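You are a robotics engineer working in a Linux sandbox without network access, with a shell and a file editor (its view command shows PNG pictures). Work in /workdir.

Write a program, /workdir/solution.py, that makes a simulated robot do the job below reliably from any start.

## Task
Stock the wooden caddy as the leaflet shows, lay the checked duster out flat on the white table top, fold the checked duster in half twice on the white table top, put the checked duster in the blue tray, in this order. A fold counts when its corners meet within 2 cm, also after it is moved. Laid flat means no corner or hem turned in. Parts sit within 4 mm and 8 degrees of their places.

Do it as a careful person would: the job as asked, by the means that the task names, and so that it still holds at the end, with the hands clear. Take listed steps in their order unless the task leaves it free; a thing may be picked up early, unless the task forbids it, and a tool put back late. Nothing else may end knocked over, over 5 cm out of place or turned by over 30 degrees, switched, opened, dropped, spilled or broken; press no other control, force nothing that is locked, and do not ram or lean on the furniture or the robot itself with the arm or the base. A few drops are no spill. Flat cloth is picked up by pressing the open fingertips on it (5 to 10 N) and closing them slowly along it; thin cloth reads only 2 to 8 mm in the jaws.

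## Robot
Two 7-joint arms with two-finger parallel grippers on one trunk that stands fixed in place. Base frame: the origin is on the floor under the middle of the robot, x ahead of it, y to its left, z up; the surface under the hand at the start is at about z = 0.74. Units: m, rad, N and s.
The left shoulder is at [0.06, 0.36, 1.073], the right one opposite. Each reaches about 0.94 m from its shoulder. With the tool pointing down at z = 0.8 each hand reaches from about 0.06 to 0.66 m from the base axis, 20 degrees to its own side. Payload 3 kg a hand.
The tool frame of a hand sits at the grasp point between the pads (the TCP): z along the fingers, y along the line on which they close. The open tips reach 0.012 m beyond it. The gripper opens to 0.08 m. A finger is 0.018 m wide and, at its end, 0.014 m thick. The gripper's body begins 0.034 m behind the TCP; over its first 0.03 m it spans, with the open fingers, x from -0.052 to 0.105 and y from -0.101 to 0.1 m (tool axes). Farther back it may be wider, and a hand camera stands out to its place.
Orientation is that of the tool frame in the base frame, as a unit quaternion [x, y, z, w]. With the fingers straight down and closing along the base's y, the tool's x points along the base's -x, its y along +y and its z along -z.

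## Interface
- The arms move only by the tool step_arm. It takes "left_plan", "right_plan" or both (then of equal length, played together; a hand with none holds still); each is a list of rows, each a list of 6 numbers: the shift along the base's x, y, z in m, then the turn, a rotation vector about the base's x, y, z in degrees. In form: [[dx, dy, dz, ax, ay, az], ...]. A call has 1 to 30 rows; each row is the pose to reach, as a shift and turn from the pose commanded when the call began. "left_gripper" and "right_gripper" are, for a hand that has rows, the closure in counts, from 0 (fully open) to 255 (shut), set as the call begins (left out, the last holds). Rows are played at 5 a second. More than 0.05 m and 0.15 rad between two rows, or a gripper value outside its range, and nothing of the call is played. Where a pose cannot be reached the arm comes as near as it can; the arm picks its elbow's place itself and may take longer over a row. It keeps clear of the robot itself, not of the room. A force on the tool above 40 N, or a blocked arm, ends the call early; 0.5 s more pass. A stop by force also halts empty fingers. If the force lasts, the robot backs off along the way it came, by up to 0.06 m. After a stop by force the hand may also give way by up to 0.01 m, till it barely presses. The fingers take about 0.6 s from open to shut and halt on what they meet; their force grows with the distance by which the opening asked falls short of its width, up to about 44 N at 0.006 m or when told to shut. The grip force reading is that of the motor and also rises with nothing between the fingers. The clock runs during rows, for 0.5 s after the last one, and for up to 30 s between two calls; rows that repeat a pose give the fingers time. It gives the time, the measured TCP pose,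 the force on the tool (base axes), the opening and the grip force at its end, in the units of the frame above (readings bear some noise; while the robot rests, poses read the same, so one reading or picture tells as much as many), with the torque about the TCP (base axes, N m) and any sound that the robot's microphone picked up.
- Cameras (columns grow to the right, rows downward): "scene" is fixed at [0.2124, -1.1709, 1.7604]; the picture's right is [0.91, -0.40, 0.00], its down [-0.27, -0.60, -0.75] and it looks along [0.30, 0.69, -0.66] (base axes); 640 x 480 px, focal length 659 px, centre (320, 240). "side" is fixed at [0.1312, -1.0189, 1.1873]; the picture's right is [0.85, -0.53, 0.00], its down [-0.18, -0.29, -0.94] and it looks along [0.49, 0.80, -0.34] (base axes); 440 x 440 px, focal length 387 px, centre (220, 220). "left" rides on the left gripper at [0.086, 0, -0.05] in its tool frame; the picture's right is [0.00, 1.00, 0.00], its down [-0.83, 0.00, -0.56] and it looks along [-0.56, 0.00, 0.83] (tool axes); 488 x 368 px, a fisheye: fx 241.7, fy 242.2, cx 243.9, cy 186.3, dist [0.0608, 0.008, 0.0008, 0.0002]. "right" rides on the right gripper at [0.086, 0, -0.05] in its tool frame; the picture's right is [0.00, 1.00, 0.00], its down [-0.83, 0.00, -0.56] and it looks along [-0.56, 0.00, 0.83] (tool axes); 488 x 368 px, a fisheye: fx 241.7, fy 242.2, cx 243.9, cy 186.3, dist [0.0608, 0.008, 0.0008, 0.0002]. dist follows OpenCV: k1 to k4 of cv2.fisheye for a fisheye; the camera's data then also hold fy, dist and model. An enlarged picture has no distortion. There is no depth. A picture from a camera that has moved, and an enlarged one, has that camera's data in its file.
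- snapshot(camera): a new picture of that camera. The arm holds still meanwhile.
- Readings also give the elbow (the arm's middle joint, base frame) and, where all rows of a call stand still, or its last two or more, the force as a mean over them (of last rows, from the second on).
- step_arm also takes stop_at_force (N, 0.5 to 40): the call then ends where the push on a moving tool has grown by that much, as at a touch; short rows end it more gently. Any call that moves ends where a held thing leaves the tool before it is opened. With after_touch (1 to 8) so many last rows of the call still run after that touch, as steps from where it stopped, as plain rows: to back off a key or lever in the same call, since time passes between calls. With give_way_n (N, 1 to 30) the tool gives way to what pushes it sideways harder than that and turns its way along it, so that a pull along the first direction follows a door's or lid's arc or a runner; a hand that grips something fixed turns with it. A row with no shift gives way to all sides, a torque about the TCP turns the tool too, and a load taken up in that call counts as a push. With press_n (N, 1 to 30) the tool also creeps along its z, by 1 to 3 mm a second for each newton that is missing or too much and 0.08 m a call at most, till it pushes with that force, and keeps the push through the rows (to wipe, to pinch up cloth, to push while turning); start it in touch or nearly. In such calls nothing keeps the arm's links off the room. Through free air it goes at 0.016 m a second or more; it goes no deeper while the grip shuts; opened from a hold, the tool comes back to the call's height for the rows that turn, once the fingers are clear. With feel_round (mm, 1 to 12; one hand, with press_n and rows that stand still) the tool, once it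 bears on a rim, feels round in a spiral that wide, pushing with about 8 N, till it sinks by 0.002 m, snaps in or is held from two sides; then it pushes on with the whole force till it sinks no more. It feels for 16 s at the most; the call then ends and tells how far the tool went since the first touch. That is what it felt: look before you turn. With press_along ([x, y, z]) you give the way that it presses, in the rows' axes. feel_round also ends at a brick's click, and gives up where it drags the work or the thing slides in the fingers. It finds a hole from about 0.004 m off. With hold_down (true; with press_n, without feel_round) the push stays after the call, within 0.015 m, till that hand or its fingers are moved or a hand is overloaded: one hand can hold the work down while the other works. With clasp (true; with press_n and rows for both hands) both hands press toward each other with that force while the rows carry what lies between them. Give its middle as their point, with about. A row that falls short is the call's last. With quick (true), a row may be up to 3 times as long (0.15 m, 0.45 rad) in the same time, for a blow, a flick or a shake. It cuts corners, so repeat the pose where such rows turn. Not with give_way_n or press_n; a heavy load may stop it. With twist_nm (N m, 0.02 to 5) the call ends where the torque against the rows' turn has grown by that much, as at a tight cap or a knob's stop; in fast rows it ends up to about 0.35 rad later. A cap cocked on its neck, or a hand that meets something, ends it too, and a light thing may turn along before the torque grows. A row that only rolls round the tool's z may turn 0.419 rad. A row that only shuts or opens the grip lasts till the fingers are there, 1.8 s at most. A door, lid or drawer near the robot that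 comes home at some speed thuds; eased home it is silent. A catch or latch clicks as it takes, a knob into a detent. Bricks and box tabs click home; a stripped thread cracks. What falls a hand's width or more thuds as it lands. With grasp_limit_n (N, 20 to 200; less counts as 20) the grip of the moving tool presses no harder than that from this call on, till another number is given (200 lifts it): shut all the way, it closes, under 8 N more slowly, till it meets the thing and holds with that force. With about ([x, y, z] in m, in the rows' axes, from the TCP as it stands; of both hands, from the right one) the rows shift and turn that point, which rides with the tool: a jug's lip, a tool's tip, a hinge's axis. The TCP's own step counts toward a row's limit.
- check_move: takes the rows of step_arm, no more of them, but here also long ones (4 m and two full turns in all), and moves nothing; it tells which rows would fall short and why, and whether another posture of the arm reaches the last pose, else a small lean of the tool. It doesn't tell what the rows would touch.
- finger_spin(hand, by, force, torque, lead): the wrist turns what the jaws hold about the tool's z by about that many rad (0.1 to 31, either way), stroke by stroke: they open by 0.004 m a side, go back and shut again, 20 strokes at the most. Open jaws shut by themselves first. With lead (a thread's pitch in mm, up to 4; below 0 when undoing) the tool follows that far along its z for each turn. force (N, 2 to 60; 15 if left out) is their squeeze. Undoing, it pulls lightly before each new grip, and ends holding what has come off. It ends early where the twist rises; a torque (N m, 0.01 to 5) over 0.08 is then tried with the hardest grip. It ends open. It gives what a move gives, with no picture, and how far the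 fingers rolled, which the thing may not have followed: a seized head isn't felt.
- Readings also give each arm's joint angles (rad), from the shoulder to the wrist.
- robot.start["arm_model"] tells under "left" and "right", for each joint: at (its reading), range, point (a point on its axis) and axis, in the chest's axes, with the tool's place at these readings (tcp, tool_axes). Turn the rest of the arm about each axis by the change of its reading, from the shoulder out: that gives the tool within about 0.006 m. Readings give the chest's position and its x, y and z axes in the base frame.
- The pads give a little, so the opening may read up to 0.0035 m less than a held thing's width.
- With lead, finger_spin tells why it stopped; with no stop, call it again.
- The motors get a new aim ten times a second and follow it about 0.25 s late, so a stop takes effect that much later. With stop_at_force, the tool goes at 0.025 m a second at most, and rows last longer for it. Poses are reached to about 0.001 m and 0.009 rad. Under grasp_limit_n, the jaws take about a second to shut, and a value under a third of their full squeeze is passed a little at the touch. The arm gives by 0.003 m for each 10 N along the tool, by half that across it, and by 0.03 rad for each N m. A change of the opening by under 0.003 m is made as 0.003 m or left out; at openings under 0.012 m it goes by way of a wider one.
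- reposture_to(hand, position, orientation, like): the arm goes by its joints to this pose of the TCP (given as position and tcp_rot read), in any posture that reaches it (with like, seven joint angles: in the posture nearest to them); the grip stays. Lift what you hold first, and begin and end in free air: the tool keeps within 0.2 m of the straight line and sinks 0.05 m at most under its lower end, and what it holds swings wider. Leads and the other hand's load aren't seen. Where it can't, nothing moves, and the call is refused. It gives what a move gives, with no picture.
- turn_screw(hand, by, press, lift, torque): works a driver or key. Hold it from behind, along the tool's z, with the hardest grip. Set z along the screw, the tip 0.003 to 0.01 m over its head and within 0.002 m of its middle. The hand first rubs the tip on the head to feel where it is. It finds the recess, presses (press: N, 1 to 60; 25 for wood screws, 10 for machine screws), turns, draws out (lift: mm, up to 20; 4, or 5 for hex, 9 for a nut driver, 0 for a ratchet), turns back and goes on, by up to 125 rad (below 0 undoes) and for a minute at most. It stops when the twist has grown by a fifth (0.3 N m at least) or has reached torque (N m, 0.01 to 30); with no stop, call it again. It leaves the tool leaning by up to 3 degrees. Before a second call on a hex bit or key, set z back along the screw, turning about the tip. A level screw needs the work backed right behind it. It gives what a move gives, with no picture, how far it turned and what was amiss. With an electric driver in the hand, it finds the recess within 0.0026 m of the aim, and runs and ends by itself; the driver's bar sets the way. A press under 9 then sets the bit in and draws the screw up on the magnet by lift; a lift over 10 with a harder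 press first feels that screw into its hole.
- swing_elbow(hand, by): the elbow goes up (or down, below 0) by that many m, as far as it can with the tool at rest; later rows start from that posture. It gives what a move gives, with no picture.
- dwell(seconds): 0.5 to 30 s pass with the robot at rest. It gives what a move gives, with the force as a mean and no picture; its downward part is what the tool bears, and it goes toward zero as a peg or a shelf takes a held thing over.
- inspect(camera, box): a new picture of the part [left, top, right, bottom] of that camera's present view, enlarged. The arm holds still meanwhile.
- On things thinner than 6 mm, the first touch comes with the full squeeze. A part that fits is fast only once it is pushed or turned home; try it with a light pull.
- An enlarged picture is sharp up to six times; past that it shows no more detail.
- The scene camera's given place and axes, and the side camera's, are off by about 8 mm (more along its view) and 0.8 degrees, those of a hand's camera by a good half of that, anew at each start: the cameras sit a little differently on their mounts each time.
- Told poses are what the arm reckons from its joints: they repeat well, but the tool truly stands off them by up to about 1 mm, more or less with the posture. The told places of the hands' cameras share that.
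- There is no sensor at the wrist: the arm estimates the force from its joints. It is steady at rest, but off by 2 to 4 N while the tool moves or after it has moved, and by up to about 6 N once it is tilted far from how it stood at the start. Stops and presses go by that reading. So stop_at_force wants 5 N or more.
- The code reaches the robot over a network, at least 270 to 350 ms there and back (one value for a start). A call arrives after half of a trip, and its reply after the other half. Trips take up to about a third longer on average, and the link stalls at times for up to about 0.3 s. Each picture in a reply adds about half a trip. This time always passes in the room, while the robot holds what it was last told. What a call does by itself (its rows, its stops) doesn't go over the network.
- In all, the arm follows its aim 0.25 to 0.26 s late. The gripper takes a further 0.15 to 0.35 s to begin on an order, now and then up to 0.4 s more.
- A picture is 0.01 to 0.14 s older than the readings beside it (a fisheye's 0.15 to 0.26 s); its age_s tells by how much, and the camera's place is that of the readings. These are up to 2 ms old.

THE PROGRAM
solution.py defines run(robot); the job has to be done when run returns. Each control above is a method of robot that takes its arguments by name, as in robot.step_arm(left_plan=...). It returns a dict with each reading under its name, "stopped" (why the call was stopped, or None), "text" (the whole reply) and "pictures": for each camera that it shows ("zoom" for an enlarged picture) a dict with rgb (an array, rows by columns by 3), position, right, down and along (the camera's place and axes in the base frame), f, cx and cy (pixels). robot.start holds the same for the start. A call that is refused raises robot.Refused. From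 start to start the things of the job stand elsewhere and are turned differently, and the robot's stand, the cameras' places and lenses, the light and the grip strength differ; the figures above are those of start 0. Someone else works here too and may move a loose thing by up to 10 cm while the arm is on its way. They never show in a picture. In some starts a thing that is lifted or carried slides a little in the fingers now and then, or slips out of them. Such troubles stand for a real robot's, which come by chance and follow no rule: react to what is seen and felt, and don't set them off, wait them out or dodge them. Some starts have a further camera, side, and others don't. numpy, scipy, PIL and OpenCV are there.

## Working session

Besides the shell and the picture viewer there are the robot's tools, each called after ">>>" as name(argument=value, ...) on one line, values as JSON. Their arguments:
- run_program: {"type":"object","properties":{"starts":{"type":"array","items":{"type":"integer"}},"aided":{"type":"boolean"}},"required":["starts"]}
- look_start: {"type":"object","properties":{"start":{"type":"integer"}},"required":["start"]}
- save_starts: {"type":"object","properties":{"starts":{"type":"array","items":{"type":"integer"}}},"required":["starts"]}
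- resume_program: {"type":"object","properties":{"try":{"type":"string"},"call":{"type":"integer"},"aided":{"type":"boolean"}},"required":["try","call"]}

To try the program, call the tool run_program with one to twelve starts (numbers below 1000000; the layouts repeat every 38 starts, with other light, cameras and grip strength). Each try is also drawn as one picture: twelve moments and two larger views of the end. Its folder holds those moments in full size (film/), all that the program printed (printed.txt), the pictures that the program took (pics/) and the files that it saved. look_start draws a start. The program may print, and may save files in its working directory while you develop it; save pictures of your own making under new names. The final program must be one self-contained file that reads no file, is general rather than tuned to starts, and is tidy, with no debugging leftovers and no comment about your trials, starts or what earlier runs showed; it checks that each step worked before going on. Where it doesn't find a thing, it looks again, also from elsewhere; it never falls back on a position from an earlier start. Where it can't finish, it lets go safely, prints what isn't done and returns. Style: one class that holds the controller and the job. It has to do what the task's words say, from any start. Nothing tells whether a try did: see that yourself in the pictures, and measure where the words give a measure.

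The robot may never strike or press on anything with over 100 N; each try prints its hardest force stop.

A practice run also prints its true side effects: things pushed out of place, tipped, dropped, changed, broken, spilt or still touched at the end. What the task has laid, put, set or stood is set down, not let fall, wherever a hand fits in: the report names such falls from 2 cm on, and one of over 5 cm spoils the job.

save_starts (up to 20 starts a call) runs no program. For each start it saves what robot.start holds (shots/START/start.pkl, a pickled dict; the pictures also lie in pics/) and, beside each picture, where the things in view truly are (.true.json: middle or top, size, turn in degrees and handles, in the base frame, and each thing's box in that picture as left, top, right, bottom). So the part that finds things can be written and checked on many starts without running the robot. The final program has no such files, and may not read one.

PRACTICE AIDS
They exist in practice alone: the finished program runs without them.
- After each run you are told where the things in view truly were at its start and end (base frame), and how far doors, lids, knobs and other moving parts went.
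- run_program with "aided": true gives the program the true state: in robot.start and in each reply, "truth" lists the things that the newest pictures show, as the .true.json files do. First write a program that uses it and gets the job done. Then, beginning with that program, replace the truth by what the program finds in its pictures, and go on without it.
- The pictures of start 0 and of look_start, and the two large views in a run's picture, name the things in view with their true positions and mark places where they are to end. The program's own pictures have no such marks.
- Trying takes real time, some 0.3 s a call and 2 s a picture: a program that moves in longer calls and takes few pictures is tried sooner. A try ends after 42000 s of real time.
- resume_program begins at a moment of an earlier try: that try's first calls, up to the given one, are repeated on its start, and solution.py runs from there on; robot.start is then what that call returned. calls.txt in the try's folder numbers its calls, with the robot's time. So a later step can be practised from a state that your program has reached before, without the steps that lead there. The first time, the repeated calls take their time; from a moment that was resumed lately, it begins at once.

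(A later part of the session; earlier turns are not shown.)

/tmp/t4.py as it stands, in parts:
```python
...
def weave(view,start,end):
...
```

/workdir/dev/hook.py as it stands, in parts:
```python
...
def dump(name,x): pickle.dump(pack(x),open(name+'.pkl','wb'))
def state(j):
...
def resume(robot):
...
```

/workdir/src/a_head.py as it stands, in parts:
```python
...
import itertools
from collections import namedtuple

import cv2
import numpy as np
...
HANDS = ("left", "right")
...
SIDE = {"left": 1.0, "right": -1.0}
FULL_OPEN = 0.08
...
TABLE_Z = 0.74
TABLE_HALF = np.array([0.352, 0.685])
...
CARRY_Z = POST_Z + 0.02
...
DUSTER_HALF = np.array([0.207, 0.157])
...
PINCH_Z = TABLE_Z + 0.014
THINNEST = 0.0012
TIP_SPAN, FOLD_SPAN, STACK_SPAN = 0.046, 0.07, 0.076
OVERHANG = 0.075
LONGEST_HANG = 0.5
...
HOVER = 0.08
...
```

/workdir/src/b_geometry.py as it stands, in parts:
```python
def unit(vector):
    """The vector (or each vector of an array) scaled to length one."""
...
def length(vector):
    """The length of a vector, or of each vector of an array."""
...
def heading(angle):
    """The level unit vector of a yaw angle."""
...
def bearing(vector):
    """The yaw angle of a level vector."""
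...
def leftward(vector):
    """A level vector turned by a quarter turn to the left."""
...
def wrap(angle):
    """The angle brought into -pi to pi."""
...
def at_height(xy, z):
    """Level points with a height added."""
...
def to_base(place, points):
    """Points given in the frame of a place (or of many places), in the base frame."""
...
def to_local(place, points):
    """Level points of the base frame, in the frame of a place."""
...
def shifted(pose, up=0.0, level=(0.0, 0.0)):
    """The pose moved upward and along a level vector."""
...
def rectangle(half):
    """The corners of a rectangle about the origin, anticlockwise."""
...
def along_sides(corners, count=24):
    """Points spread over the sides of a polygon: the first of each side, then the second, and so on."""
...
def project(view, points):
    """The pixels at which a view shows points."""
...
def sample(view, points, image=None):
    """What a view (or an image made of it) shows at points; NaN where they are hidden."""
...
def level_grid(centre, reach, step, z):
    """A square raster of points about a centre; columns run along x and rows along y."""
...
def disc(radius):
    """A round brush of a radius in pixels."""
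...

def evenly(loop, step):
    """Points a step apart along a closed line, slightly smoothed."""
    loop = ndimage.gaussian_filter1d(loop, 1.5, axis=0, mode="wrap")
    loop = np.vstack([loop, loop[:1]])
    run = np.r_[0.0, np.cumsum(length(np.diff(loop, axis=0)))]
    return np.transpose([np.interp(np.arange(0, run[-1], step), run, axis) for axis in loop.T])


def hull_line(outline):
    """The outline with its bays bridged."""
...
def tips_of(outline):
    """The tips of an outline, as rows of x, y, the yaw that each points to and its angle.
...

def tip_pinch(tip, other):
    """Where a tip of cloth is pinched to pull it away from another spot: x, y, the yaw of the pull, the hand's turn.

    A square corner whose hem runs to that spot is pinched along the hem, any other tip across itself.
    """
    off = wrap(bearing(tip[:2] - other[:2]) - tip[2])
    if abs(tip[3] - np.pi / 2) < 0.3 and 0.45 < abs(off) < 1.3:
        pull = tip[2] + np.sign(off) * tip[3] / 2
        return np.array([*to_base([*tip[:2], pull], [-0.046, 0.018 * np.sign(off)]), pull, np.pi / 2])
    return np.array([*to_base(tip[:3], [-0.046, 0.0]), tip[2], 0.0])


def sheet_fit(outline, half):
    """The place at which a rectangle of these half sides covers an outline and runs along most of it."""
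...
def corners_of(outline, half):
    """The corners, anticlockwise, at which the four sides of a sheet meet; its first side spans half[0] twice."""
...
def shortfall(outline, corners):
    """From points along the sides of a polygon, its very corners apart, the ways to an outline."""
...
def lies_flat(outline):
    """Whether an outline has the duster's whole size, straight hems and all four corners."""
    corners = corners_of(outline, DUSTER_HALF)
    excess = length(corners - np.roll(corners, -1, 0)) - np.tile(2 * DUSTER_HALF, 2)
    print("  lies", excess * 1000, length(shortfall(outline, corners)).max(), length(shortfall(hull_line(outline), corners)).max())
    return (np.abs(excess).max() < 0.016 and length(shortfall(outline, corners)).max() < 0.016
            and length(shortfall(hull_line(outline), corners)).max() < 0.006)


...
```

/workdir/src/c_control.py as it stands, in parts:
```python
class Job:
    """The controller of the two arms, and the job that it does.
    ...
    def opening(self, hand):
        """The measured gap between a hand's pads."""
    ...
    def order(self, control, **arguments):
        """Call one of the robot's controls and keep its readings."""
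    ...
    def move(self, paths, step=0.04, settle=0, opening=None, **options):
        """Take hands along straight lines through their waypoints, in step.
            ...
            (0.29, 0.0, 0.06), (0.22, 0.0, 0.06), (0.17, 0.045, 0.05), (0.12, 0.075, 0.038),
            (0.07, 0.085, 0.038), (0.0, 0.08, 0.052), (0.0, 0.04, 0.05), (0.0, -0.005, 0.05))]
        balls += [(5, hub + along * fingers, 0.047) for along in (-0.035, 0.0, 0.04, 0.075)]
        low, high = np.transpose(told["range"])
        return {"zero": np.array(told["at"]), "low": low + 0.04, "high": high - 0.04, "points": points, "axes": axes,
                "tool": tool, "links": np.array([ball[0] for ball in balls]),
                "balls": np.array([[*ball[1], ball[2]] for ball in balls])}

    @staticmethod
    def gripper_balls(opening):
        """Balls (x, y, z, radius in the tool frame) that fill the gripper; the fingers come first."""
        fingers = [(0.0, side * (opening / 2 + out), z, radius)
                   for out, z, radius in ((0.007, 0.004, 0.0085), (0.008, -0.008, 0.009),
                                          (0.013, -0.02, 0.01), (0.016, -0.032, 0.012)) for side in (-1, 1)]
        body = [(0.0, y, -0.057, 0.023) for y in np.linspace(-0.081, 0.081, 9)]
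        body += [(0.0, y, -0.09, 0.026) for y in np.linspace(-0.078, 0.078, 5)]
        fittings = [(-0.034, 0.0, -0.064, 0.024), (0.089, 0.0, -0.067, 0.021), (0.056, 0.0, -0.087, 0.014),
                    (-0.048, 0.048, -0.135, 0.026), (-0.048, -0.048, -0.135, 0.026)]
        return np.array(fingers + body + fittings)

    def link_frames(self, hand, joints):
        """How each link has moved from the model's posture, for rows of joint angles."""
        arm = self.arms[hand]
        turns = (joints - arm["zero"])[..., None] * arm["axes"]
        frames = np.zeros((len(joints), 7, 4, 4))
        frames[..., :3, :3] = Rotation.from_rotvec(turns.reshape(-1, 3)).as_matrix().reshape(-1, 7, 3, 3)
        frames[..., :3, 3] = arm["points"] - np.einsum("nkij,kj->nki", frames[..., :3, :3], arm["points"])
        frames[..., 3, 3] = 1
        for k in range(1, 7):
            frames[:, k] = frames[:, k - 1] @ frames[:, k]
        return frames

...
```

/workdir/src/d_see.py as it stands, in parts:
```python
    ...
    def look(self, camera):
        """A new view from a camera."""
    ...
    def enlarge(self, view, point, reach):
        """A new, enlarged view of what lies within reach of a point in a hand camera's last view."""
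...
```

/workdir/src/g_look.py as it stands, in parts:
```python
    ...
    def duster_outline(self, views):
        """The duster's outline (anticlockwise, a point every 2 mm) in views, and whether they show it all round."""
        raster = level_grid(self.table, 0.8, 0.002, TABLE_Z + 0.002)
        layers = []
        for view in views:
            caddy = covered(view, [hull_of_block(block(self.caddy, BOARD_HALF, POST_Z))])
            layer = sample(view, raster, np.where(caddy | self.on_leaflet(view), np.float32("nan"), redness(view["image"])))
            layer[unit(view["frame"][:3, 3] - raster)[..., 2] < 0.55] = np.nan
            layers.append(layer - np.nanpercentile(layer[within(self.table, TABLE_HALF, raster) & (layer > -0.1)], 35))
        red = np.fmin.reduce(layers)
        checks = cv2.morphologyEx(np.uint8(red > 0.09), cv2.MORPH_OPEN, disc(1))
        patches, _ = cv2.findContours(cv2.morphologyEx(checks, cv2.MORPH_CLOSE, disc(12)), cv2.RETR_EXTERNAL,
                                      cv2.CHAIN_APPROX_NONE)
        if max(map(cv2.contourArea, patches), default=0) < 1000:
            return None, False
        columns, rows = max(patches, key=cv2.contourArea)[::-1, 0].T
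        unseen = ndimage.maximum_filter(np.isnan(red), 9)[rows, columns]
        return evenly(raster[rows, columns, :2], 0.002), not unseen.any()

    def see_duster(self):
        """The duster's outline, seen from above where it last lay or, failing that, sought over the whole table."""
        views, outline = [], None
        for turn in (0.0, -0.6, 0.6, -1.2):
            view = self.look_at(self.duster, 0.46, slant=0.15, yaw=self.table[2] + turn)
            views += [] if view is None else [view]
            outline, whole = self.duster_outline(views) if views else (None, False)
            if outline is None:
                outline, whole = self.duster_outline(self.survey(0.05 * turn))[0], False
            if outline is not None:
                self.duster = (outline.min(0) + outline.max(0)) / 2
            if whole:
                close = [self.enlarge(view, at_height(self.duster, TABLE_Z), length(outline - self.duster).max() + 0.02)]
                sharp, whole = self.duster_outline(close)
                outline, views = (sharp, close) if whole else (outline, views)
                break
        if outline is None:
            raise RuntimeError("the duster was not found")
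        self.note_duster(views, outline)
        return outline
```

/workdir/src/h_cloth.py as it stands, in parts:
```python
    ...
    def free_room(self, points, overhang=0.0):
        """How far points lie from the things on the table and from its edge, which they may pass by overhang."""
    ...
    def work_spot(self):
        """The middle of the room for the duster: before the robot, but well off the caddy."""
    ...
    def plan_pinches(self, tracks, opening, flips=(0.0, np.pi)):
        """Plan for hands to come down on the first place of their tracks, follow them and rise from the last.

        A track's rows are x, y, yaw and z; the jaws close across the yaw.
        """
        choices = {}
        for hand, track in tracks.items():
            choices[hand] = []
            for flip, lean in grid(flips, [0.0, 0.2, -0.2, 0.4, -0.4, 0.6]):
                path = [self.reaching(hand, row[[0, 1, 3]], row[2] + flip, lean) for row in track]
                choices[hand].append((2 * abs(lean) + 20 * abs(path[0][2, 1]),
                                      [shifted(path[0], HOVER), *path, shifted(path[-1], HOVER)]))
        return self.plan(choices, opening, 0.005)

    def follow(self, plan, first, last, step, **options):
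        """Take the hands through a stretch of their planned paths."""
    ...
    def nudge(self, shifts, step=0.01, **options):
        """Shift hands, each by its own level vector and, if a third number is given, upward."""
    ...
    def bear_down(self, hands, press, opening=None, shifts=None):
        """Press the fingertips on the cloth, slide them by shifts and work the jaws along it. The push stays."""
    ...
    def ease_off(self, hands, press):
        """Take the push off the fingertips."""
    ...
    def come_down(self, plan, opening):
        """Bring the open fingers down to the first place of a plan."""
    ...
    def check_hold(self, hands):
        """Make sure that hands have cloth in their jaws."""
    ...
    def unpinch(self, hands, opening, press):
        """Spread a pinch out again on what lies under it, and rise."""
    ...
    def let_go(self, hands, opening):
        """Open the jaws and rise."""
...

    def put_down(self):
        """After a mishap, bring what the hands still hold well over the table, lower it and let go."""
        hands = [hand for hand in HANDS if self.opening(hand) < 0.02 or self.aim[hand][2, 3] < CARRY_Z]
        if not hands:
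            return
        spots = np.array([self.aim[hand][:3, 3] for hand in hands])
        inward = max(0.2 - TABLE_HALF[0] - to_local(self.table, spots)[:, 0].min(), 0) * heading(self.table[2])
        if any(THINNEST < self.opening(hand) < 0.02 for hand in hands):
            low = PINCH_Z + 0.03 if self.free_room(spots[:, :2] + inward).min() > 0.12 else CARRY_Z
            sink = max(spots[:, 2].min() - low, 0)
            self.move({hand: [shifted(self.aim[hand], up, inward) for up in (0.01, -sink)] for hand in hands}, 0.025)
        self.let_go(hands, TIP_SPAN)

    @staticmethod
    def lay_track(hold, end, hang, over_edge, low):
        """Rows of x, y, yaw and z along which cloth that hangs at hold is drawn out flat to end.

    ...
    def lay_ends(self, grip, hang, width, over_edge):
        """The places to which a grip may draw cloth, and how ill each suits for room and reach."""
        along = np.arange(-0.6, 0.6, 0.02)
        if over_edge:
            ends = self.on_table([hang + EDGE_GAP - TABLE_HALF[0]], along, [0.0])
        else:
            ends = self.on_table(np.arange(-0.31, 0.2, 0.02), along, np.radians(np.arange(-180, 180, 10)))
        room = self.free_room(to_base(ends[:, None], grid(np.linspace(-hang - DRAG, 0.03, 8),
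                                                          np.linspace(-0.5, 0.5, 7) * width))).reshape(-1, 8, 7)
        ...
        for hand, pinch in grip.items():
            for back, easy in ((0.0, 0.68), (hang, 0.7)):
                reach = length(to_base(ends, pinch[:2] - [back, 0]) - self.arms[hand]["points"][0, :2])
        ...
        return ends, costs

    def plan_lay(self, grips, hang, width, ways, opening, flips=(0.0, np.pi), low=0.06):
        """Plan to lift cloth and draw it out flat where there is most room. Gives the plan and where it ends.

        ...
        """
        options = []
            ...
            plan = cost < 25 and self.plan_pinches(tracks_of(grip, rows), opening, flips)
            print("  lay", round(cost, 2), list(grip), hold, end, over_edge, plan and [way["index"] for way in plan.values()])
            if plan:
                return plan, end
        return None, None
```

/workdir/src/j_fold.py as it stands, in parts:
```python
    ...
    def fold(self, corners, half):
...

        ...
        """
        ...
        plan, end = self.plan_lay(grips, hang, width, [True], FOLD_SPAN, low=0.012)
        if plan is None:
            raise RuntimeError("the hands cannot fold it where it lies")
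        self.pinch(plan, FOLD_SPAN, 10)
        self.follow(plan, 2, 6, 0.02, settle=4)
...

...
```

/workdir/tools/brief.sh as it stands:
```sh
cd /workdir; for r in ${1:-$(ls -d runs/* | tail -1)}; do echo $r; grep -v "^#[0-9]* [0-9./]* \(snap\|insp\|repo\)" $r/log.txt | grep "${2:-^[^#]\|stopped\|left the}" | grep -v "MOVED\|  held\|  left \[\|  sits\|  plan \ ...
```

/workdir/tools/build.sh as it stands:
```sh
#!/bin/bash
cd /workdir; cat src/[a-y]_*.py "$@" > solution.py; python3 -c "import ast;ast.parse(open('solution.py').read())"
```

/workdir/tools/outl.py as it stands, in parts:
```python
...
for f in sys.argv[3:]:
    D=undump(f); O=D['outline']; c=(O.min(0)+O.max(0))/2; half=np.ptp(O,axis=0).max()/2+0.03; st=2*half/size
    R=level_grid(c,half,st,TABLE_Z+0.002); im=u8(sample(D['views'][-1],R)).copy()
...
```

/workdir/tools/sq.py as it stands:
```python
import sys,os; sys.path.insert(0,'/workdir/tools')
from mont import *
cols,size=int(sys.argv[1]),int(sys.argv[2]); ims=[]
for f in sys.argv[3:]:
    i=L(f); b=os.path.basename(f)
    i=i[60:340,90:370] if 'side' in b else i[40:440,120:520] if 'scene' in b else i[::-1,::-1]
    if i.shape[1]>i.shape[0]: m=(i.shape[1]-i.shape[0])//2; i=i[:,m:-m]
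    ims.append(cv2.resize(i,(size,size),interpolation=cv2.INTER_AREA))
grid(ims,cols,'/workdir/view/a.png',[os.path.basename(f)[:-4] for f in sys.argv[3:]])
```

View /workdir/view/a.png

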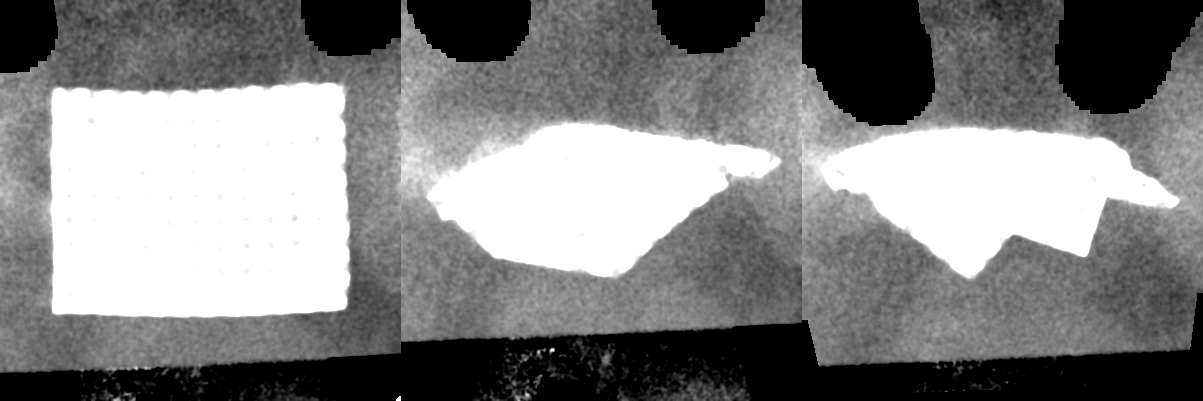

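```bash
cd /workdir && python3 - <<'E'
s=open('src/g_look.py').read()
s=s.replace('''                close = [self.enlarge(view, at_height(self.duster, TABLE_Z), length(outline - self.duster).max() + 0.02)]
                sharp, whole = self.duster_outline(close)
                outline, views = (sharp, close) if whole else (outline, views)
''','''                views = [self.enlarge(view, at_height(self.duster, TABLE_Z), length(outline - self.duster).max() + 0.02)]
                outline = self.sharpen(views[0], outline)
''').replace('''    def see_duster(self):''','''    @staticmethod
    def sharpen(view, outline):
        """An outline drawn anew from an enlarged view, in which even the cream checks are warmer than the table."""
        raster = level_grid(outline.mean(0), 0.36, 0.0015, TABLE_Z + 0.002)
        red, _, blue = np.moveaxis(sample(view, raster, cv2.GaussianBlur(view["image"], (0, 0), 1.2)), -1, 0)
        inside = cv2.fillPoly(np.zeros(red.shape, np.uint8), [np.int32((outline - raster[0, 0, :2]) / 0.0015)], 1)
        near, warmth = cv2.dilate(inside, disc(13)) > 0, np.nan_to_num(np.log((red + 8) / (blue + 8)))
        bare = ~near & (red > 80)
        warmth -= np.median(warmth[bare])
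        bare = np.float32(bare & (np.abs(warmth) < 0.08))
        warmth -= cv2.GaussianBlur(warmth * bare, (0, 0), 12) / (cv2.GaussianBlur(bare, (0, 0), 12) + 1e-3)
        warm = (warmth > np.maximum(0.3 * cv2.dilate(warmth, disc(3)), 0.035)) & (red > 50)
        cloth = cv2.morphologyEx(np.uint8(np.where(np.isnan(red), inside, near & warm)), cv2.MORPH_OPEN, disc(1))
        return evenly(raster[largest_patch(cloth, 8)][:, :2], 0.002)

    def see_duster(self):''').replace('''        patches, _ = cv2.findContours(cv2.morphologyEx(checks, cv2.MORPH_CLOSE, disc(12)), cv2.RETR_EXTERNAL,
                                      cv2.CHAIN_APPROX_NONE)
        if max(map(cv2.contourArea, patches), default=0) < 1000:
            return None, False
        columns, rows = max(patches, key=cv2.contourArea)[::-1, 0].T
        unseen = ndimage.maximum_filter(np.isnan(red), 9)[rows, columns]
        return evenly(raster[rows, columns, :2], 0.002), not unseen.any()
''','''        border = largest_patch(checks, 12)
        if len(border[0]) < 130:
            return None, False
        return evenly(raster[border][:, :2], 0.002), not ndimage.maximum_filter(np.isnan(red), 9)[border].any()
''')
open('src/g_look.py','w').write(s)
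s=open('src/b_geometry.py').read()
s=s.replace('''def evenly(loop, step):''','''def largest_patch(mask, reach):
    """The rows and columns of the border of a mask's largest patch, gaps of a reach (in pixels) closed."""
    borders, _ = cv2.findContours(cv2.morphologyEx(mask, cv2.MORPH_CLOSE, disc(reach)), cv2.RETR_EXTERNAL,
                                  cv2.CHAIN_APPROX_NONE)
    return tuple(max(borders, key=cv2.contourArea, default=np.zeros((0, 1, 2), int))[::-1, 0, ::-1].T)


def evenly(loop, step):''')
open('src/b_geometry.py','w').write(s)
s=open('tools/outl.py').read()
s=s.replace("O=D['outline'];","O=D['outline']; O=Job.sharpen(D['views'][-1],O) if 'SH' in os.environ else O;").replace("T=[];","import os\nT=[];")
open('tools/outl.py','w').write(s)
E
SH=1 python3 tools/outl.py 3 380 runs/050_start0/dust0[126].pkl; cp view/a.png view/b.png
grep -B1 "taut 0.279" runs/050_start0/log.txt | cut -c1-100
```

```text
#81 950.8/580 step  l n1 p[0.5489, -0.0731, 1.1341] f[-0.4, -0.3, -0.1] w0.003 r n1 p[0.5484, -0.353
  taut 0.2798011436717155 0.4800271992022897 0.2801449274326011 -1.3211384919518163
```

View /workdir/view/b.png

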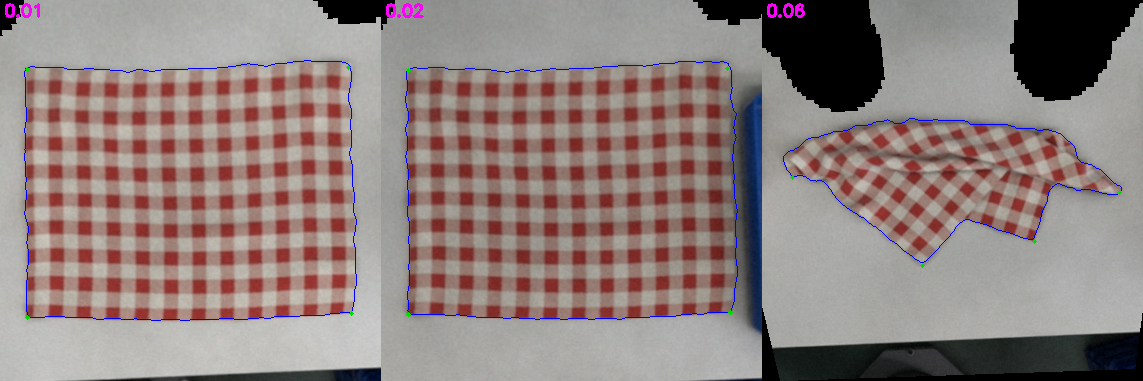

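```bash
cd /workdir && python3 tools/states.py runs/050_start0@81 && cat > dev/c18.py <<'E'
def run(robot):
    job=resume(robot)
    def pic():
        v=job.look('scene'); c=project(v,(job.aim['left'][:3,3]+job.aim['right'][:3,3])/2-[0,0,0.15]); job.order('inspect',camera='scene',box=np.clip(np.r_[c-130,c+130],0,[640,480]*2).astype(int).tolist()); print('   ',job.truth['checked duster']['own_corners'],[job.opening(h) for h in HANDS])
    try:
        pic()
        job.move({h:[shifted(job.aim[h],0,(x,0)) for x in (0.048,-0.048,0.048,-0.048,0)] for h in HANDS},0.049,settle=5); pic()
        job.move({h:[shifted(job.aim[h],s*0.1*SIDE[h]+0.1*abs(s),(0,-SIDE[h]*0.043*abs(s))) for s in (0.0,)] for h in HANDS},0.03,settle=1)
        job.move({h:[shifted(job.aim[h],z) for z in (0.1,0,0.1,0,0.1,0)] for h in HANDS},0.14,settle=5,quick=True); pic()
        job.move({h:[shifted(job.aim[h],0,(x,0)) for x in (0.06,-0.06,0.06,-0.06,0.06,-0.06,0)] for h in HANDS},0.14,settle=5,quick=True); pic()
        job.move({h:[shifted(job.aim[h],0,(x,0)) for x in (0.07,0.07,-0.07,-0.07,0.07,0.07,-0.07,-0.07,0)] for h in HANDS},0.145,settle=5,quick=True); pic()
    except Exception: traceback.print_exc(file=sys.stdout)
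    dump('state',state(job))
E
tools/build.sh dev/hook.py dev/states.py dev/c18.py
```

```text
(no output)
```

>>> resume_program(try="050_start0", call=445, aided=true)

```text
start 0: the program ran to its end; ended at 974 s after 15 calls; force stops 0; side effects: sk cloth is still touched; picture: runs/051_start0/film.png
truly, at the start (base frame, m): wooden caddy middle [0.66, 0.216, 0.78], turned -86.0 degrees; white sleeving spool middle [0.523, 0.24, 0.762], turned -17.0 degrees; red sleeving spool middle [0.424, 0.304, 0.762], turned -158.0 degrees; yellow sleeving spool middle [0.492, 0.041, 0.762], turned -63.0 degrees; green sleeving spool middle [0.713, 0.41, 0.762], turned 6.0 degrees; blue terminal pot middle [0.446, 0.237, 0.764], turned -117.0 degrees; red terminal pot middle [0.526, 0.165, 0.764], turned -179.0 degrees; yellow terminal pot middle [0.65, 0.507, 0.764], turned 78.0 degrees; amber tape roll middle [0.53, 0.38, 0.749], turned -110.0 degrees; amber tape roll middle [0.468, 0.496, 0.749], turned 65.0 degrees; amber tape roll middle [0.574, 0.499, 0.749], turned 162.0 degrees; checked duster middle [0.627, -0.164, 0.765], its own corners [[0.549, -0.064, 0.743], [0.617, -0.151, 0.741], [0.72, -0.239, 0.741], [0.623, -0.098, 0.775]], 17% lying open; white table top top [0.723, -0.097, 0.74], turned -88.0 degrees; tray top [0.619, -0.489, 0.744], turned -104.0 degrees; blue tray middle [0.619, -0.489, 0.757], turned -104.0 degrees; caddy leaflet middle [0.916, 0.292, 0.873], turned -89.0 degrees
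truly, at the end (base frame, m): wooden caddy middle [0.664, 0.212, 0.78], turned -89.0 degrees; white sleeving spool middle [0.699, 0.304, 0.78], turned -11.0 degrees; red sleeving spool middle [0.699, 0.243, 0.78], turned -161.0 degrees; yellow sleeving spool middle [0.7, 0.181, 0.78], turned -67.0 degrees; green sleeving spool middle [0.7, 0.12, 0.78], turned -27.0 degrees; blue terminal pot middle [0.636, 0.306, 0.77], turned -95.0 degrees; red terminal pot middle [0.636, 0.248, 0.77], turned 171.0 degrees; yellow terminal pot middle [0.636, 0.193, 0.77], turned -13.0 degrees; amber tape roll middle [0.634, 0.123, 0.767], turned -139.0 degrees; amber tape roll middle [0.634, 0.124, 0.786], turned 20.0 degrees; amber tape roll middle [0.635, 0.124, 0.805], turned 122.0 degrees; checked duster middle [0.563, -0.243, 1.048], its own corners [[0.587, -0.407, 0.86], [0.529, -0.358, 1.092], [0.543, -0.023, 1.123], [0.525, -0.252, 1.019]], 16% lying open; white table top top [0.723, -0.097, 0.74], turned -88.0 degrees; tray top [0.596, -0.644, 0.744], turned -88.0 degrees
```

```bash
cd /workdir && tools/brief.sh; r=$(ls -d runs/* | tail -1); python3 tools/sq.py 5 250 $r/pics/*zoom.png
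```

```text
runs/051_start0
    [[0.57, -0.411, 0.861], [0.529, -0.358, 1.091], [0.543, -0.022, 1.123], [0.53, -0.246, 1.01]] [0.003, 0.0022]
    [[0.551, -0.408, 0.862], [0.529, -0.359, 1.092], [0.543, -0.022, 1.123], [0.523, -0.249, 1.016]] [0.0032, 0.0022]
    [[0.573, -0.408, 0.861], [0.529, -0.358, 1.092], [0.544, -0.022, 1.123], [0.531, -0.25, 1.015]] [0.0032, 0.0022]
    [[0.552, -0.405, 0.859], [0.529, -0.358, 1.092], [0.543, -0.022, 1.123], [0.526, -0.251, 1.018]] [0.0032, 0.0022]
    [[0.583, -0.407, 0.86], [0.529, -0.358, 1.092], [0.543, -0.023, 1.123], [0.53, -0.252, 1.018]] [0.0032, 0.0022]
```

View /workdir/view/a.png

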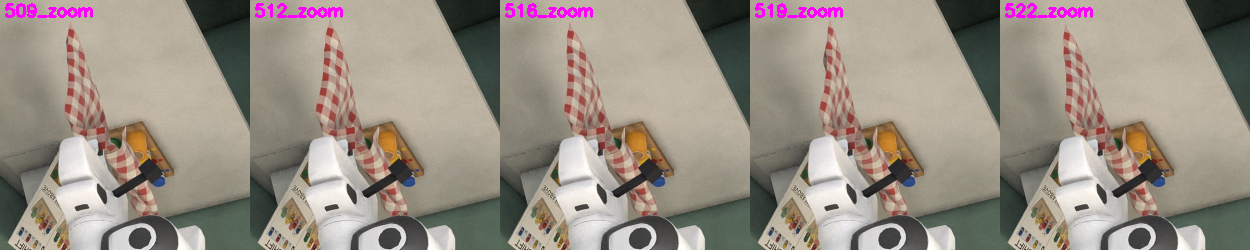

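```bash
cd /workdir && cat > src/i_flat.py <<'E'
    # ------------------------------------------------------------ laying the duster flat

    def trail(self, tips):
        """Lift the duster by one tip, so that it untwists, and trail it out on the table. Gives where the tip lies."""
        tips = tips[np.argsort(tips[:, 3] - 10 * length(tips[:, :2] - self.duster))[:3]]
        grips = [(0.7 * rank, np.array([*to_base(tip[:3], [-0.04, 0.0, tip[2]]), PINCH_Z + 0.01]), {hand: np.zeros(3)})
                 for rank, tip in enumerate(tips) for hand in HANDS]
        plan, end = self.plan_lay(grips, LONGEST_HANG, 0.14, [False], TIP_SPAN)
        self.pinch(plan, TIP_SPAN, 8)
        self.follow(plan, 2, 6, 0.03, settle=6)
        self.follow(plan, 6, -1, 0.025)
        self.duster = to_base(end, [-0.2, 0.0])
        self.let_go(plan, TIP_SPAN)
        return end[:2]

    def plan_stretch(self, pair, by_hem):
        """Plan to pinch two tips, the first with the left hand, lift them side by side and draw them apart."""
        pinches = np.array([tip_pinch(*pair, by_hem), tip_pinch(*pair[::-1], by_hem)])
        across = pinches[0, :2] - pinches[1, :2]
        hold, aloft = np.array([*pinches[:, :2].mean(0), bearing(-leftward(across))]), np.array([*self.work_spot(), 0.0])
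        slack = length(across) / 2 - 0.02
        tracks = {}
        for hand, pinch in zip(HANDS, pinches):
            outward = SIDE[hand] * np.pi / 2
            askew, rows = wrap(pinch[2] - hold[2] - outward), []
            for half, left_over, share, up in ((slack + 0.02, 1, 0, 0.008), (slack, 1, 0, 0.03), (slack, 0, 0, 0.25),
                                               (slack, 0, 0.5, 0.4), (slack, 0, 1, 0.4), (0.25, 0, 1, 0.4)):
                place = hold + share * (aloft - hold)
                rows.append([*to_base(place, half * heading(outward)),
                             place[2] + outward + left_over * askew + pinch[3], PINCH_Z + up])
            tracks[hand] = np.array(rows)
        return self.plan_pinches(tracks, TIP_SPAN) if abs(hold[2]) < 2.0 else None

    def spread(self, pair, plan):
        """Pinch two tips as planned, pull the duster taut between them and draw it out. Gives where they lie."""
        across = unit(pair[0, :2] - pair[1, :2])
        self.pinch(plan, TIP_SPAN, 8, {hand: -0.015 * SIDE[hand] * across for hand in HANDS})
        self.follow(plan, 2, 6, 0.03, settle=2)
        self.follow(plan, 6, 7, 0.0065, stop_at_force=5)
        self.check_hold(HANDS)
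        self.nudge({hand: (0.0, -0.006 * SIDE[hand]) for hand in HANDS})
        left, right = (self.aim[hand][:3, 3] for hand in HANDS)
        span, forward = length(left - right), -leftward(across) @ heading(pair[:, 2]).sum(0)
        hang = np.interp(span, [0.22, 0.26, 0.34, 0.38], [0.39, 0.3, 0.3, 0.25])
        print("  taut %.3f" % span, hang, round(forward, 1))
        self.note_hang()
        grips = []
        for way in (1.0, -1.0):
            hold = np.array([*(left + right)[:2] / 2, np.arccos(way), left[2]])
            grip = {hand: np.array([0.0, way * SIDE[hand] * span / 2, bearing(-leftward(self.aim[hand][:2, 1])) - hold[2]])
                    for hand in HANDS}
            grips.append((12 * max(-way * forward - 0.4, 0), hold, grip))
        plan, end = self.plan_lay(grips, hang, span + 0.12, [True, False], 0.0, [0.0])
        self.follow(plan, 1, 6, 0.03, settle=3)
        self.follow(plan, 6, -1, 0.02)
        self.duster = to_base(end, [-hang / 2, 0.0])
        self.nudge({hand: (0, 0, PINCH_Z + 0.008 - self.aim[hand][2, 3]) for hand in HANDS}, 0.015)
        self.unpinch(HANDS, TIP_SPAN, 7)
        return [self.aim[hand][:2, 3] for hand in HANDS]

    def open_up(self, outline, handled):
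        """Lift the duster and lay it down more open. handled lists the spots last held, each with its credit.

        Best are the two ends of a long hem. A tip that hung free is a corner of the duster; one that was held is
        less to be trusted. Gives the new list.
        """
        tips = tips_of(outline)
        credits = np.clip((2.5 - tips[:, 3]) / 0.8, 0, 1)
        for spot, credit in handled:
            credits[length(tips[:, :2] - spot) < 0.08] *= credit
        print("  tips", np.c_[tips[:, :2], credits].round(2).tolist())

        def merit(pair):
            line = np.linspace(*tips[pair, :2], 20)
            bare = np.mean(length(line[:, None] - outline).min(1) < 0.015)
            fit = np.interp(length(line[0] - line[-1]), [0.18, 0.3, 0.36, 0.425, 0.45], [-0.5, 0.45, 1.0, 1.0, 0.1])
            return credits[pair].sum() + fit * (0.8 + 0.6 * bare * credits[pair].max())

        best, most = None, 0.3
        if length(outline[::4, None] - outline[::4]).max() > 0.38:
            for pair in sorted(map(list, itertools.permutations(range(len(tips)), 2)), key=merit, reverse=True):
                for by_hem, worth in ((True, merit(pair)), (False, merit(pair) - 0.2)):
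                    plan = worth > most + 0.05 and self.plan_stretch(tips[pair], by_hem)
                    if plan and worth - 0.12 * self.cost_of(plan) > most:
                        best, most = (pair, plan), worth - 0.12 * self.cost_of(plan)
                        print("  pair", pair, by_hem, round(worth, 2), round(most, 2))
        if best is None:
            return [(self.trail(tips), 0.6)]
        return list(zip(self.spread(tips[best[0]], best[1]), 0.7 * credits[best[0]]))

    def sliding_room(self, corners, way):
        """How far, up to 0.2 m, the open duster can slide a way."""
        steps = np.linspace(0, 0.2, 41)
        room = self.free_room(along_sides(corners) + steps[:, None, None] * way, OVERHANG).min(1)
        return steps[np.cumprod(room >= min(room[0], 0.018) - 0.003).sum() - 1]

    def slide(self, corners, way, far):
        """Press on the open duster behind its leading hem and slide it along its weave. Gives the shift."""
        shift, middle = min(far, self.sliding_room(corners, way)) * way, corners.mean(0)
        spot = middle + (((corners - middle) @ way).max() - 0.07) * way
        track = np.array([[*point, bearing(way), PINCH_Z + 0.008] for point in (spot, spot + shift)])
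        plan = self.cheapest(self.plan_pinches({hand: track}, FULL_OPEN, np.arange(4) * np.pi / 2) for hand in HANDS)
        self.come_down(plan, FULL_OPEN)
        self.bear_down(plan, 7, shifts=dict.fromkeys(plan, shift))
        self.duster = middle + shift
        self.ease_off(plan, 7)
        self.nudge(dict.fromkeys(plan, (0, 0, HOVER)), 0.025)
        print("  slid", shift)
        return shift

    def pull_out(self, corners, lack):
        """Slide the duster away from where it is turned under by lack, so that the table draws that out."""
        ways = unit(corners - np.roll(corners, 1, 0))
        way = ways[np.argmax(ways @ lack * (2 - np.abs(ways @ heading(self.table[2]))))]
        far = 2 * length(lack) + 0.06
        back = far - self.sliding_room(corners, way)
        shift = self.slide(corners, -way, min(back, 0.08)) if back > 0.03 else 0.0
        return shift + self.slide(corners + shift, way, far)

    def homeward(self, corners):
        """The way along its weave, and how far, to slide the open duster to where it is best worked on."""
        local = to_local(self.table, corners)
        off = np.array([0.03 - TABLE_HALF[0] - local[:, 0].min(), to_local(self.table, self.work_spot())[1] - local[:, 1].mean()])
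        ways = unit(corners - np.roll(corners, 1, 0))
        along = ways @ to_base([0, 0, self.table[2]], off * (np.abs(off) > [0.025, 0.07]))
        return ways[along.argmax()], along.max()

    def lay_flat(self):
        """Open the duster up till it lies flat, with room about it. Gives its corners."""
        handled, slides = [], 0
        for _ in range(30):
            outline = self.see_duster()
            corners = to_base(sheet_fit(outline, DUSTER_HALF), rectangle(DUSTER_HALF))
            lack, flat, (way, far) = max(shortfall(outline, corners), key=length), lies_flat(outline), self.homeward(corners)
            slides = slides + 1 if length(lack) < 0.075 else np.inf
            print("  flat", flat, lack, far)
            try:
                if not flat and slides <= 3:
                    shift = self.pull_out(corners, lack)
                elif far > 0.02 and slides <= 5:
                    shift = self.slide(corners, way, far)
                elif flat:
                    return corners_of(outline, DUSTER_HALF)
                else:
                    handled, slides, shift = self.open_up(outline, handled), 0, 0.0
                handled = [(spot + shift, credit) for spot, credit in handled]
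            except RuntimeError as trouble:
                print(f"Trouble in laying the duster out: {trouble}")
                handled += [(self.aim[hand][:2, 3], 0.6) for hand in HANDS if self.opening(hand) < THINNEST]
                self.put_down()
        raise RuntimeError("it would not lie flat")

E
python3 - <<'E'
s=open('src/h_cloth.py').read()
s=s.replace('''            print("  lay", round(cost, 2), list(grip), hold, end, over_edge, plan and [way["index"] for way in plan.values()])
            if plan:
                return plan, end
        return None, None
''','''            if plan:
                print("  lay", round(cost, 2), *grip, end, over_edge, round(self.cost_of(plan), 1))
                return plan, end
        raise RuntimeError("the hands cannot lay it out")
''').replace("((0.0, 0.68), (hang, 0.7))","((0.0, 0.68), (hang, 0.67))")
a=s.index("    def put_down"); b=s.index("    @staticmethod\n    def lay_track")
s=s[:a]+'''    def put_down(self):
        """After a mishap, bring what the hands still hold well over the table, lower it and let go."""
        hands = [hand for hand in HANDS if self.opening(hand) < 0.02 or self.aim[hand][2, 3] < CARRY_Z]
        if any(THINNEST < self.opening(hand) < 0.02 for hand in hands):
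            spots = np.array([self.aim[hand][:3, 3] for hand in hands])
            inward = max(0.2 - TABLE_HALF[0] - to_local(self.table, spots)[:, 0].max(), 0) * heading(self.table[2])
            low = PINCH_Z + 0.03 if self.free_room(spots[:, :2] + inward, 0.2).min() > 0.1 else CARRY_Z
            sink = max(spots[:, 2].min() - low, -0.01)
            with suppress(RuntimeError):
                self.move({hand: [shifted(self.aim[hand], 0.01), *(shifted(self.aim[hand], up, inward) for up in (0.01, -sink))]
                           for hand in hands}, 0.025)
        for hand in hands:
            with suppress(RuntimeError):
                self.let_go([hand], TIP_SPAN)

'''+s[b:]
s=s.replace("choices[hand].append((2 * abs(lean) + 20 * abs(path[0][2, 1]),","choices[hand].append((2 * abs(lean) + 20 * abs(path[0][2, 1]) + abs(np.sin(flip)),")
open('src/h_cloth.py','w').write(s)
s=open('src/a_head.py').read()
s=s.replace("from collections import namedtuple\n","from collections import namedtuple\nfrom contextlib import suppress\n").replace("OVERHANG = 0.075","OVERHANG = 0.065")
open('src/a_head.py','w').write(s)
s=open('src/j_fold.py').read()
s=s.replace('''        if plan is None:
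            raise RuntimeError("the hands cannot fold it where it lies")
''','')
open('src/j_fold.py','w').write(s)
s=open('src/c_control.py').read()
s=s.replace('''    @staticmethod
    def cheapest(plans):
        """The cheapest of plans, of which some may be None."""
        best = min(filter(None, plans), key=lambda plan: sum(way["cost"] for way in plan.values()), default=None)
''','''    @staticmethod
    def cost_of(plan):
        """What a plan costs in all."""
        return sum(way["cost"] for way in plan.values())

    def cheapest(self, plans):
        """The cheapest of plans, of which some may be None."""
        best = min(filter(None, plans), key=self.cost_of, default=None)
''')
open('src/c_control.py','w').write(s)
s=open('src/b_geometry.py').read()
s=s.replace("def tip_pinch(tip, other):","def tip_pinch(tip, other, by_hem):").replace("    A square corner whose hem runs to that spot is pinched along the hem, any other tip across itself.","    by_hem has a square corner pinched along its hem, if that runs to the spot; else a tip is pinched across itself.").replace("    if abs(tip[3] - np.pi / 2) < 0.3 and 0.45","    if by_hem and abs(tip[3] - np.pi / 2) < 0.3 and 0.45")
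s=s.replace('''print("  lies", excess * 1000, length(shortfall(outline, corners)).max(), length(shortfall(hull_line(outline), corners)).max())''','''print("  lies", np.round(np.r_[excess, length(shortfall(outline, corners)).max(), length(shortfall(hull_line(outline), corners)).max()] * 1000))''')
open('src/b_geometry.py','w').write(s)
E
python3 tools/states.py runs/049_start0; tools/build.sh dev/hook.py dev/states.py dev/c17.py
```

```text
(no output)
```

>>> resume_program(try="049_start0", call=364, aided=true)

```text
start 0: the program ran to its end; ended at 931 s after 88 calls; force stops 0; side effects: none; picture: runs/052_start0/film.png
truly, at the start (base frame, m): wooden caddy middle [0.66, 0.216, 0.78], turned -86.0 degrees; white sleeving spool middle [0.523, 0.24, 0.762], turned -17.0 degrees; red sleeving spool middle [0.424, 0.304, 0.762], turned -158.0 degrees; yellow sleeving spool middle [0.492, 0.041, 0.762], turned -63.0 degrees; green sleeving spool middle [0.713, 0.41, 0.762], turned 6.0 degrees; blue terminal pot middle [0.446, 0.237, 0.764], turned -117.0 degrees; red terminal pot middle [0.526, 0.165, 0.764], turned -179.0 degrees; yellow terminal pot middle [0.65, 0.507, 0.764], turned 78.0 degrees; amber tape roll middle [0.53, 0.38, 0.749], turned -110.0 degrees; amber tape roll middle [0.468, 0.496, 0.749], turned 65.0 degrees; amber tape roll middle [0.574, 0.499, 0.749], turned 162.0 degrees; checked duster middle [0.627, -0.164, 0.765], its own corners [[0.549, -0.064, 0.743], [0.617, -0.151, 0.741], [0.72, -0.239, 0.741], [0.623, -0.098, 0.775]], 17% lying open; white table top top [0.723, -0.097, 0.74], turned -88.0 degrees; tray top [0.619, -0.489, 0.744], turned -104.0 degrees; blue tray middle [0.619, -0.489, 0.757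], turned -104.0 degrees; caddy leaflet middle [0.916, 0.292, 0.873], turned -89.0 degrees
truly, at the end (base frame, m): wooden caddy middle [0.664, 0.212, 0.78], turned -89.0 degrees; white sleeving spool middle [0.699, 0.304, 0.78], turned -11.0 degrees; red sleeving spool middle [0.699, 0.243, 0.78], turned -161.0 degrees; yellow sleeving spool middle [0.7, 0.181, 0.78], turned -67.0 degrees; green sleeving spool middle [0.7, 0.12, 0.78], turned -27.0 degrees; blue terminal pot middle [0.636, 0.306, 0.77], turned -95.0 degrees; red terminal pot middle [0.636, 0.248, 0.77], turned 171.0 degrees; yellow terminal pot middle [0.636, 0.193, 0.77], turned -13.0 degrees; amber tape roll middle [0.634, 0.123, 0.767], turned -139.0 degrees; amber tape roll middle [0.634, 0.124, 0.786], turned 20.0 degrees; amber tape roll middle [0.635, 0.124, 0.805], turned 122.0 degrees; checked duster middle [0.585, -0.215, 0.742], its own corners [[0.738, -0.007, 0.743], [0.424, -0.021, 0.741], [0.431, -0.416, 0.741], [0.743, -0.418, 0.748]], 98% lying open; white table top top [0.723, -0.097, 0.74], turned -88.0 degrees; tray top [0.596, -0.644, 0.744], turned -88.0 degrees
```

```bash
cd /workdir && tools/brief.sh; r=$(ls -d runs/* | tail -1); python3 tools/outl.py 5 250 $r/dust*
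```

```text
runs/052_start0
  DUSTER 1 [[0.76, -0.007], [0.451, -0.007], [0.456, -0.412], [0.762, -0.408]] adj [309. 405. 306. 401.] 0.751 0.97
  lies [-0.  8. -6.  4. 10.  6.]
  flat True [0.0066 0.0006] 0.03893368538767638
  slid [-0.0389 -0.0009]
  DUSTER 2 [[0.728, -0.013], [0.418, -0.005], [0.421, -0.415], [0.725, -0.41]] adj [310. 410. 304. 397.] 0.751 0.97
  lies [  2.   6. -11.   8.   8.   8.]
  flat False [-0.0025  0.0113] 0.0
  slid [-0.0001  0.075 ]
  DUSTER 3 [[0.73, 0.057], [0.416, 0.065], [0.418, -0.345], [0.72, -0.349]] adj [314. 410. 302. 406.] 0.751 0.98
  lies [ 4.  0. -0.  8. 10.  6.]
  flat False [0.0057 0.0007] 0.0
  slid [ 0.0716 -0.0005]
  DUSTER 4 [[0.798, 0.06], [0.486, 0.062], [0.482, -0.339], [0.786, -0.351]] adj [312. 401. 304. 411.] 0.75 0.97
  lies [-6.  3.  4.  6.  5.  5.]
  flat True [0.0019 0.0089] 0.06751153291230592
  slid [-0.0675  0.0007]
  DUSTER 5 [[0.744, 0.05], [0.434, 0.068], [0.423, -0.34], [0.726, -0.348]] adj [311. 408. 303. 399.] 0.751 0.97
  lies [ 1.  7. -9.  9.  8.  8.]
  flat False [ 0.0003 -0.0101] 0.07099980750130758
  slid [-0.0018 -0.071 ]
  DUSTER 6 [[0.742, -0.008], [0.431, 0.004], [0.419, -0.404], [0.726, -0.415]] adj [311. 408. 307. 407.] 0.751 0.98
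  lies [3. 3. 1. 2. 8. 6.]
  flat False [0.0051 0.0008] 0.0
  tips [[0.73, -0.42, 1.0], [0.74, -0.01, 1.0], [0.43, 0.0, 1.0], [0.42, -0.41, 1.0]]
  pair [1, 0] True 3.4 3.34
  pair [2, 3] True 3.4 3.39
  taut 0.277 0.3 -1.4
  lay 2.3 left right [ 0.4572 -0.1902  3.1865] False 0.0
  DUSTER 7 [[0.725, 0.02], [0.425, -0.034], [0.429, -0.376], [0.737, -0.391]] adj [305. 342. 308. 411.] 0.755 0.96
  lies [-22.   3.  10.   1.  14.  14.]
  flat False [ 0.005  -0.0267] 0.0
  slid [ 0.0051 -0.1099]
  DUSTER 8 [[0.739, -0.083], [0.425, -0.096], [0.433, -0.487], [0.745, -0.494]] adj [314. 391. 312. 411.] 0.752 0.98
  lies [-1.  6. 11.  6.  8.  8.]
  flat False [0.0014 0.0093] 0.08026455835796291
  slid [-0.0019  0.0787]
  DUSTER 9 [[0.738, -0.007], [0.424, -0.021], [0.431, -0.416], [0.743, -0.418]] adj [314. 395. 312. 411.] 0.75 0.98
  lies [-1.  4.  6.  6.  6.  6.]
  flat True [ 0.0003 -0.0057] 0.0
  lay 1.81 left right [ 0.6133 -0.3234  0.0449] True 1.0
Traceback (most recent call last):
  File "solution.py", line 2169, in run
    C=job.fold(C,DUSTER_HALF[::-1]/[1,2])
  File "solution.py", line 2009, in fold
    self.pinch(plan, FOLD_SPAN, 10)
    ~~~~~~~~~~^^^^^^^^^^^^^^^^^^^^^
  File "solution.py", line 1743, in pinch
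    self.come_down(plan, opening)
    ~~~~~~~~~~~~~~^^^^^^^^^^^^^^^
  File "solution.py", line 1737, in come_down
    self.take_up(plan)
    ~~~~~~~~~~~~^^^^^^
  File "solution.py", line 848, in take_up
    self.travel(hand, plan[hand]["posture"])
    ~~~~~~~~~~~^^^^^^^^^^^^^^^^^^^^^^^^^^^^^
  File "solution.py", line 629, in travel
    raise RuntimeError(f"the {hand} arm has no free way")
RuntimeError: the left arm has no free way
```

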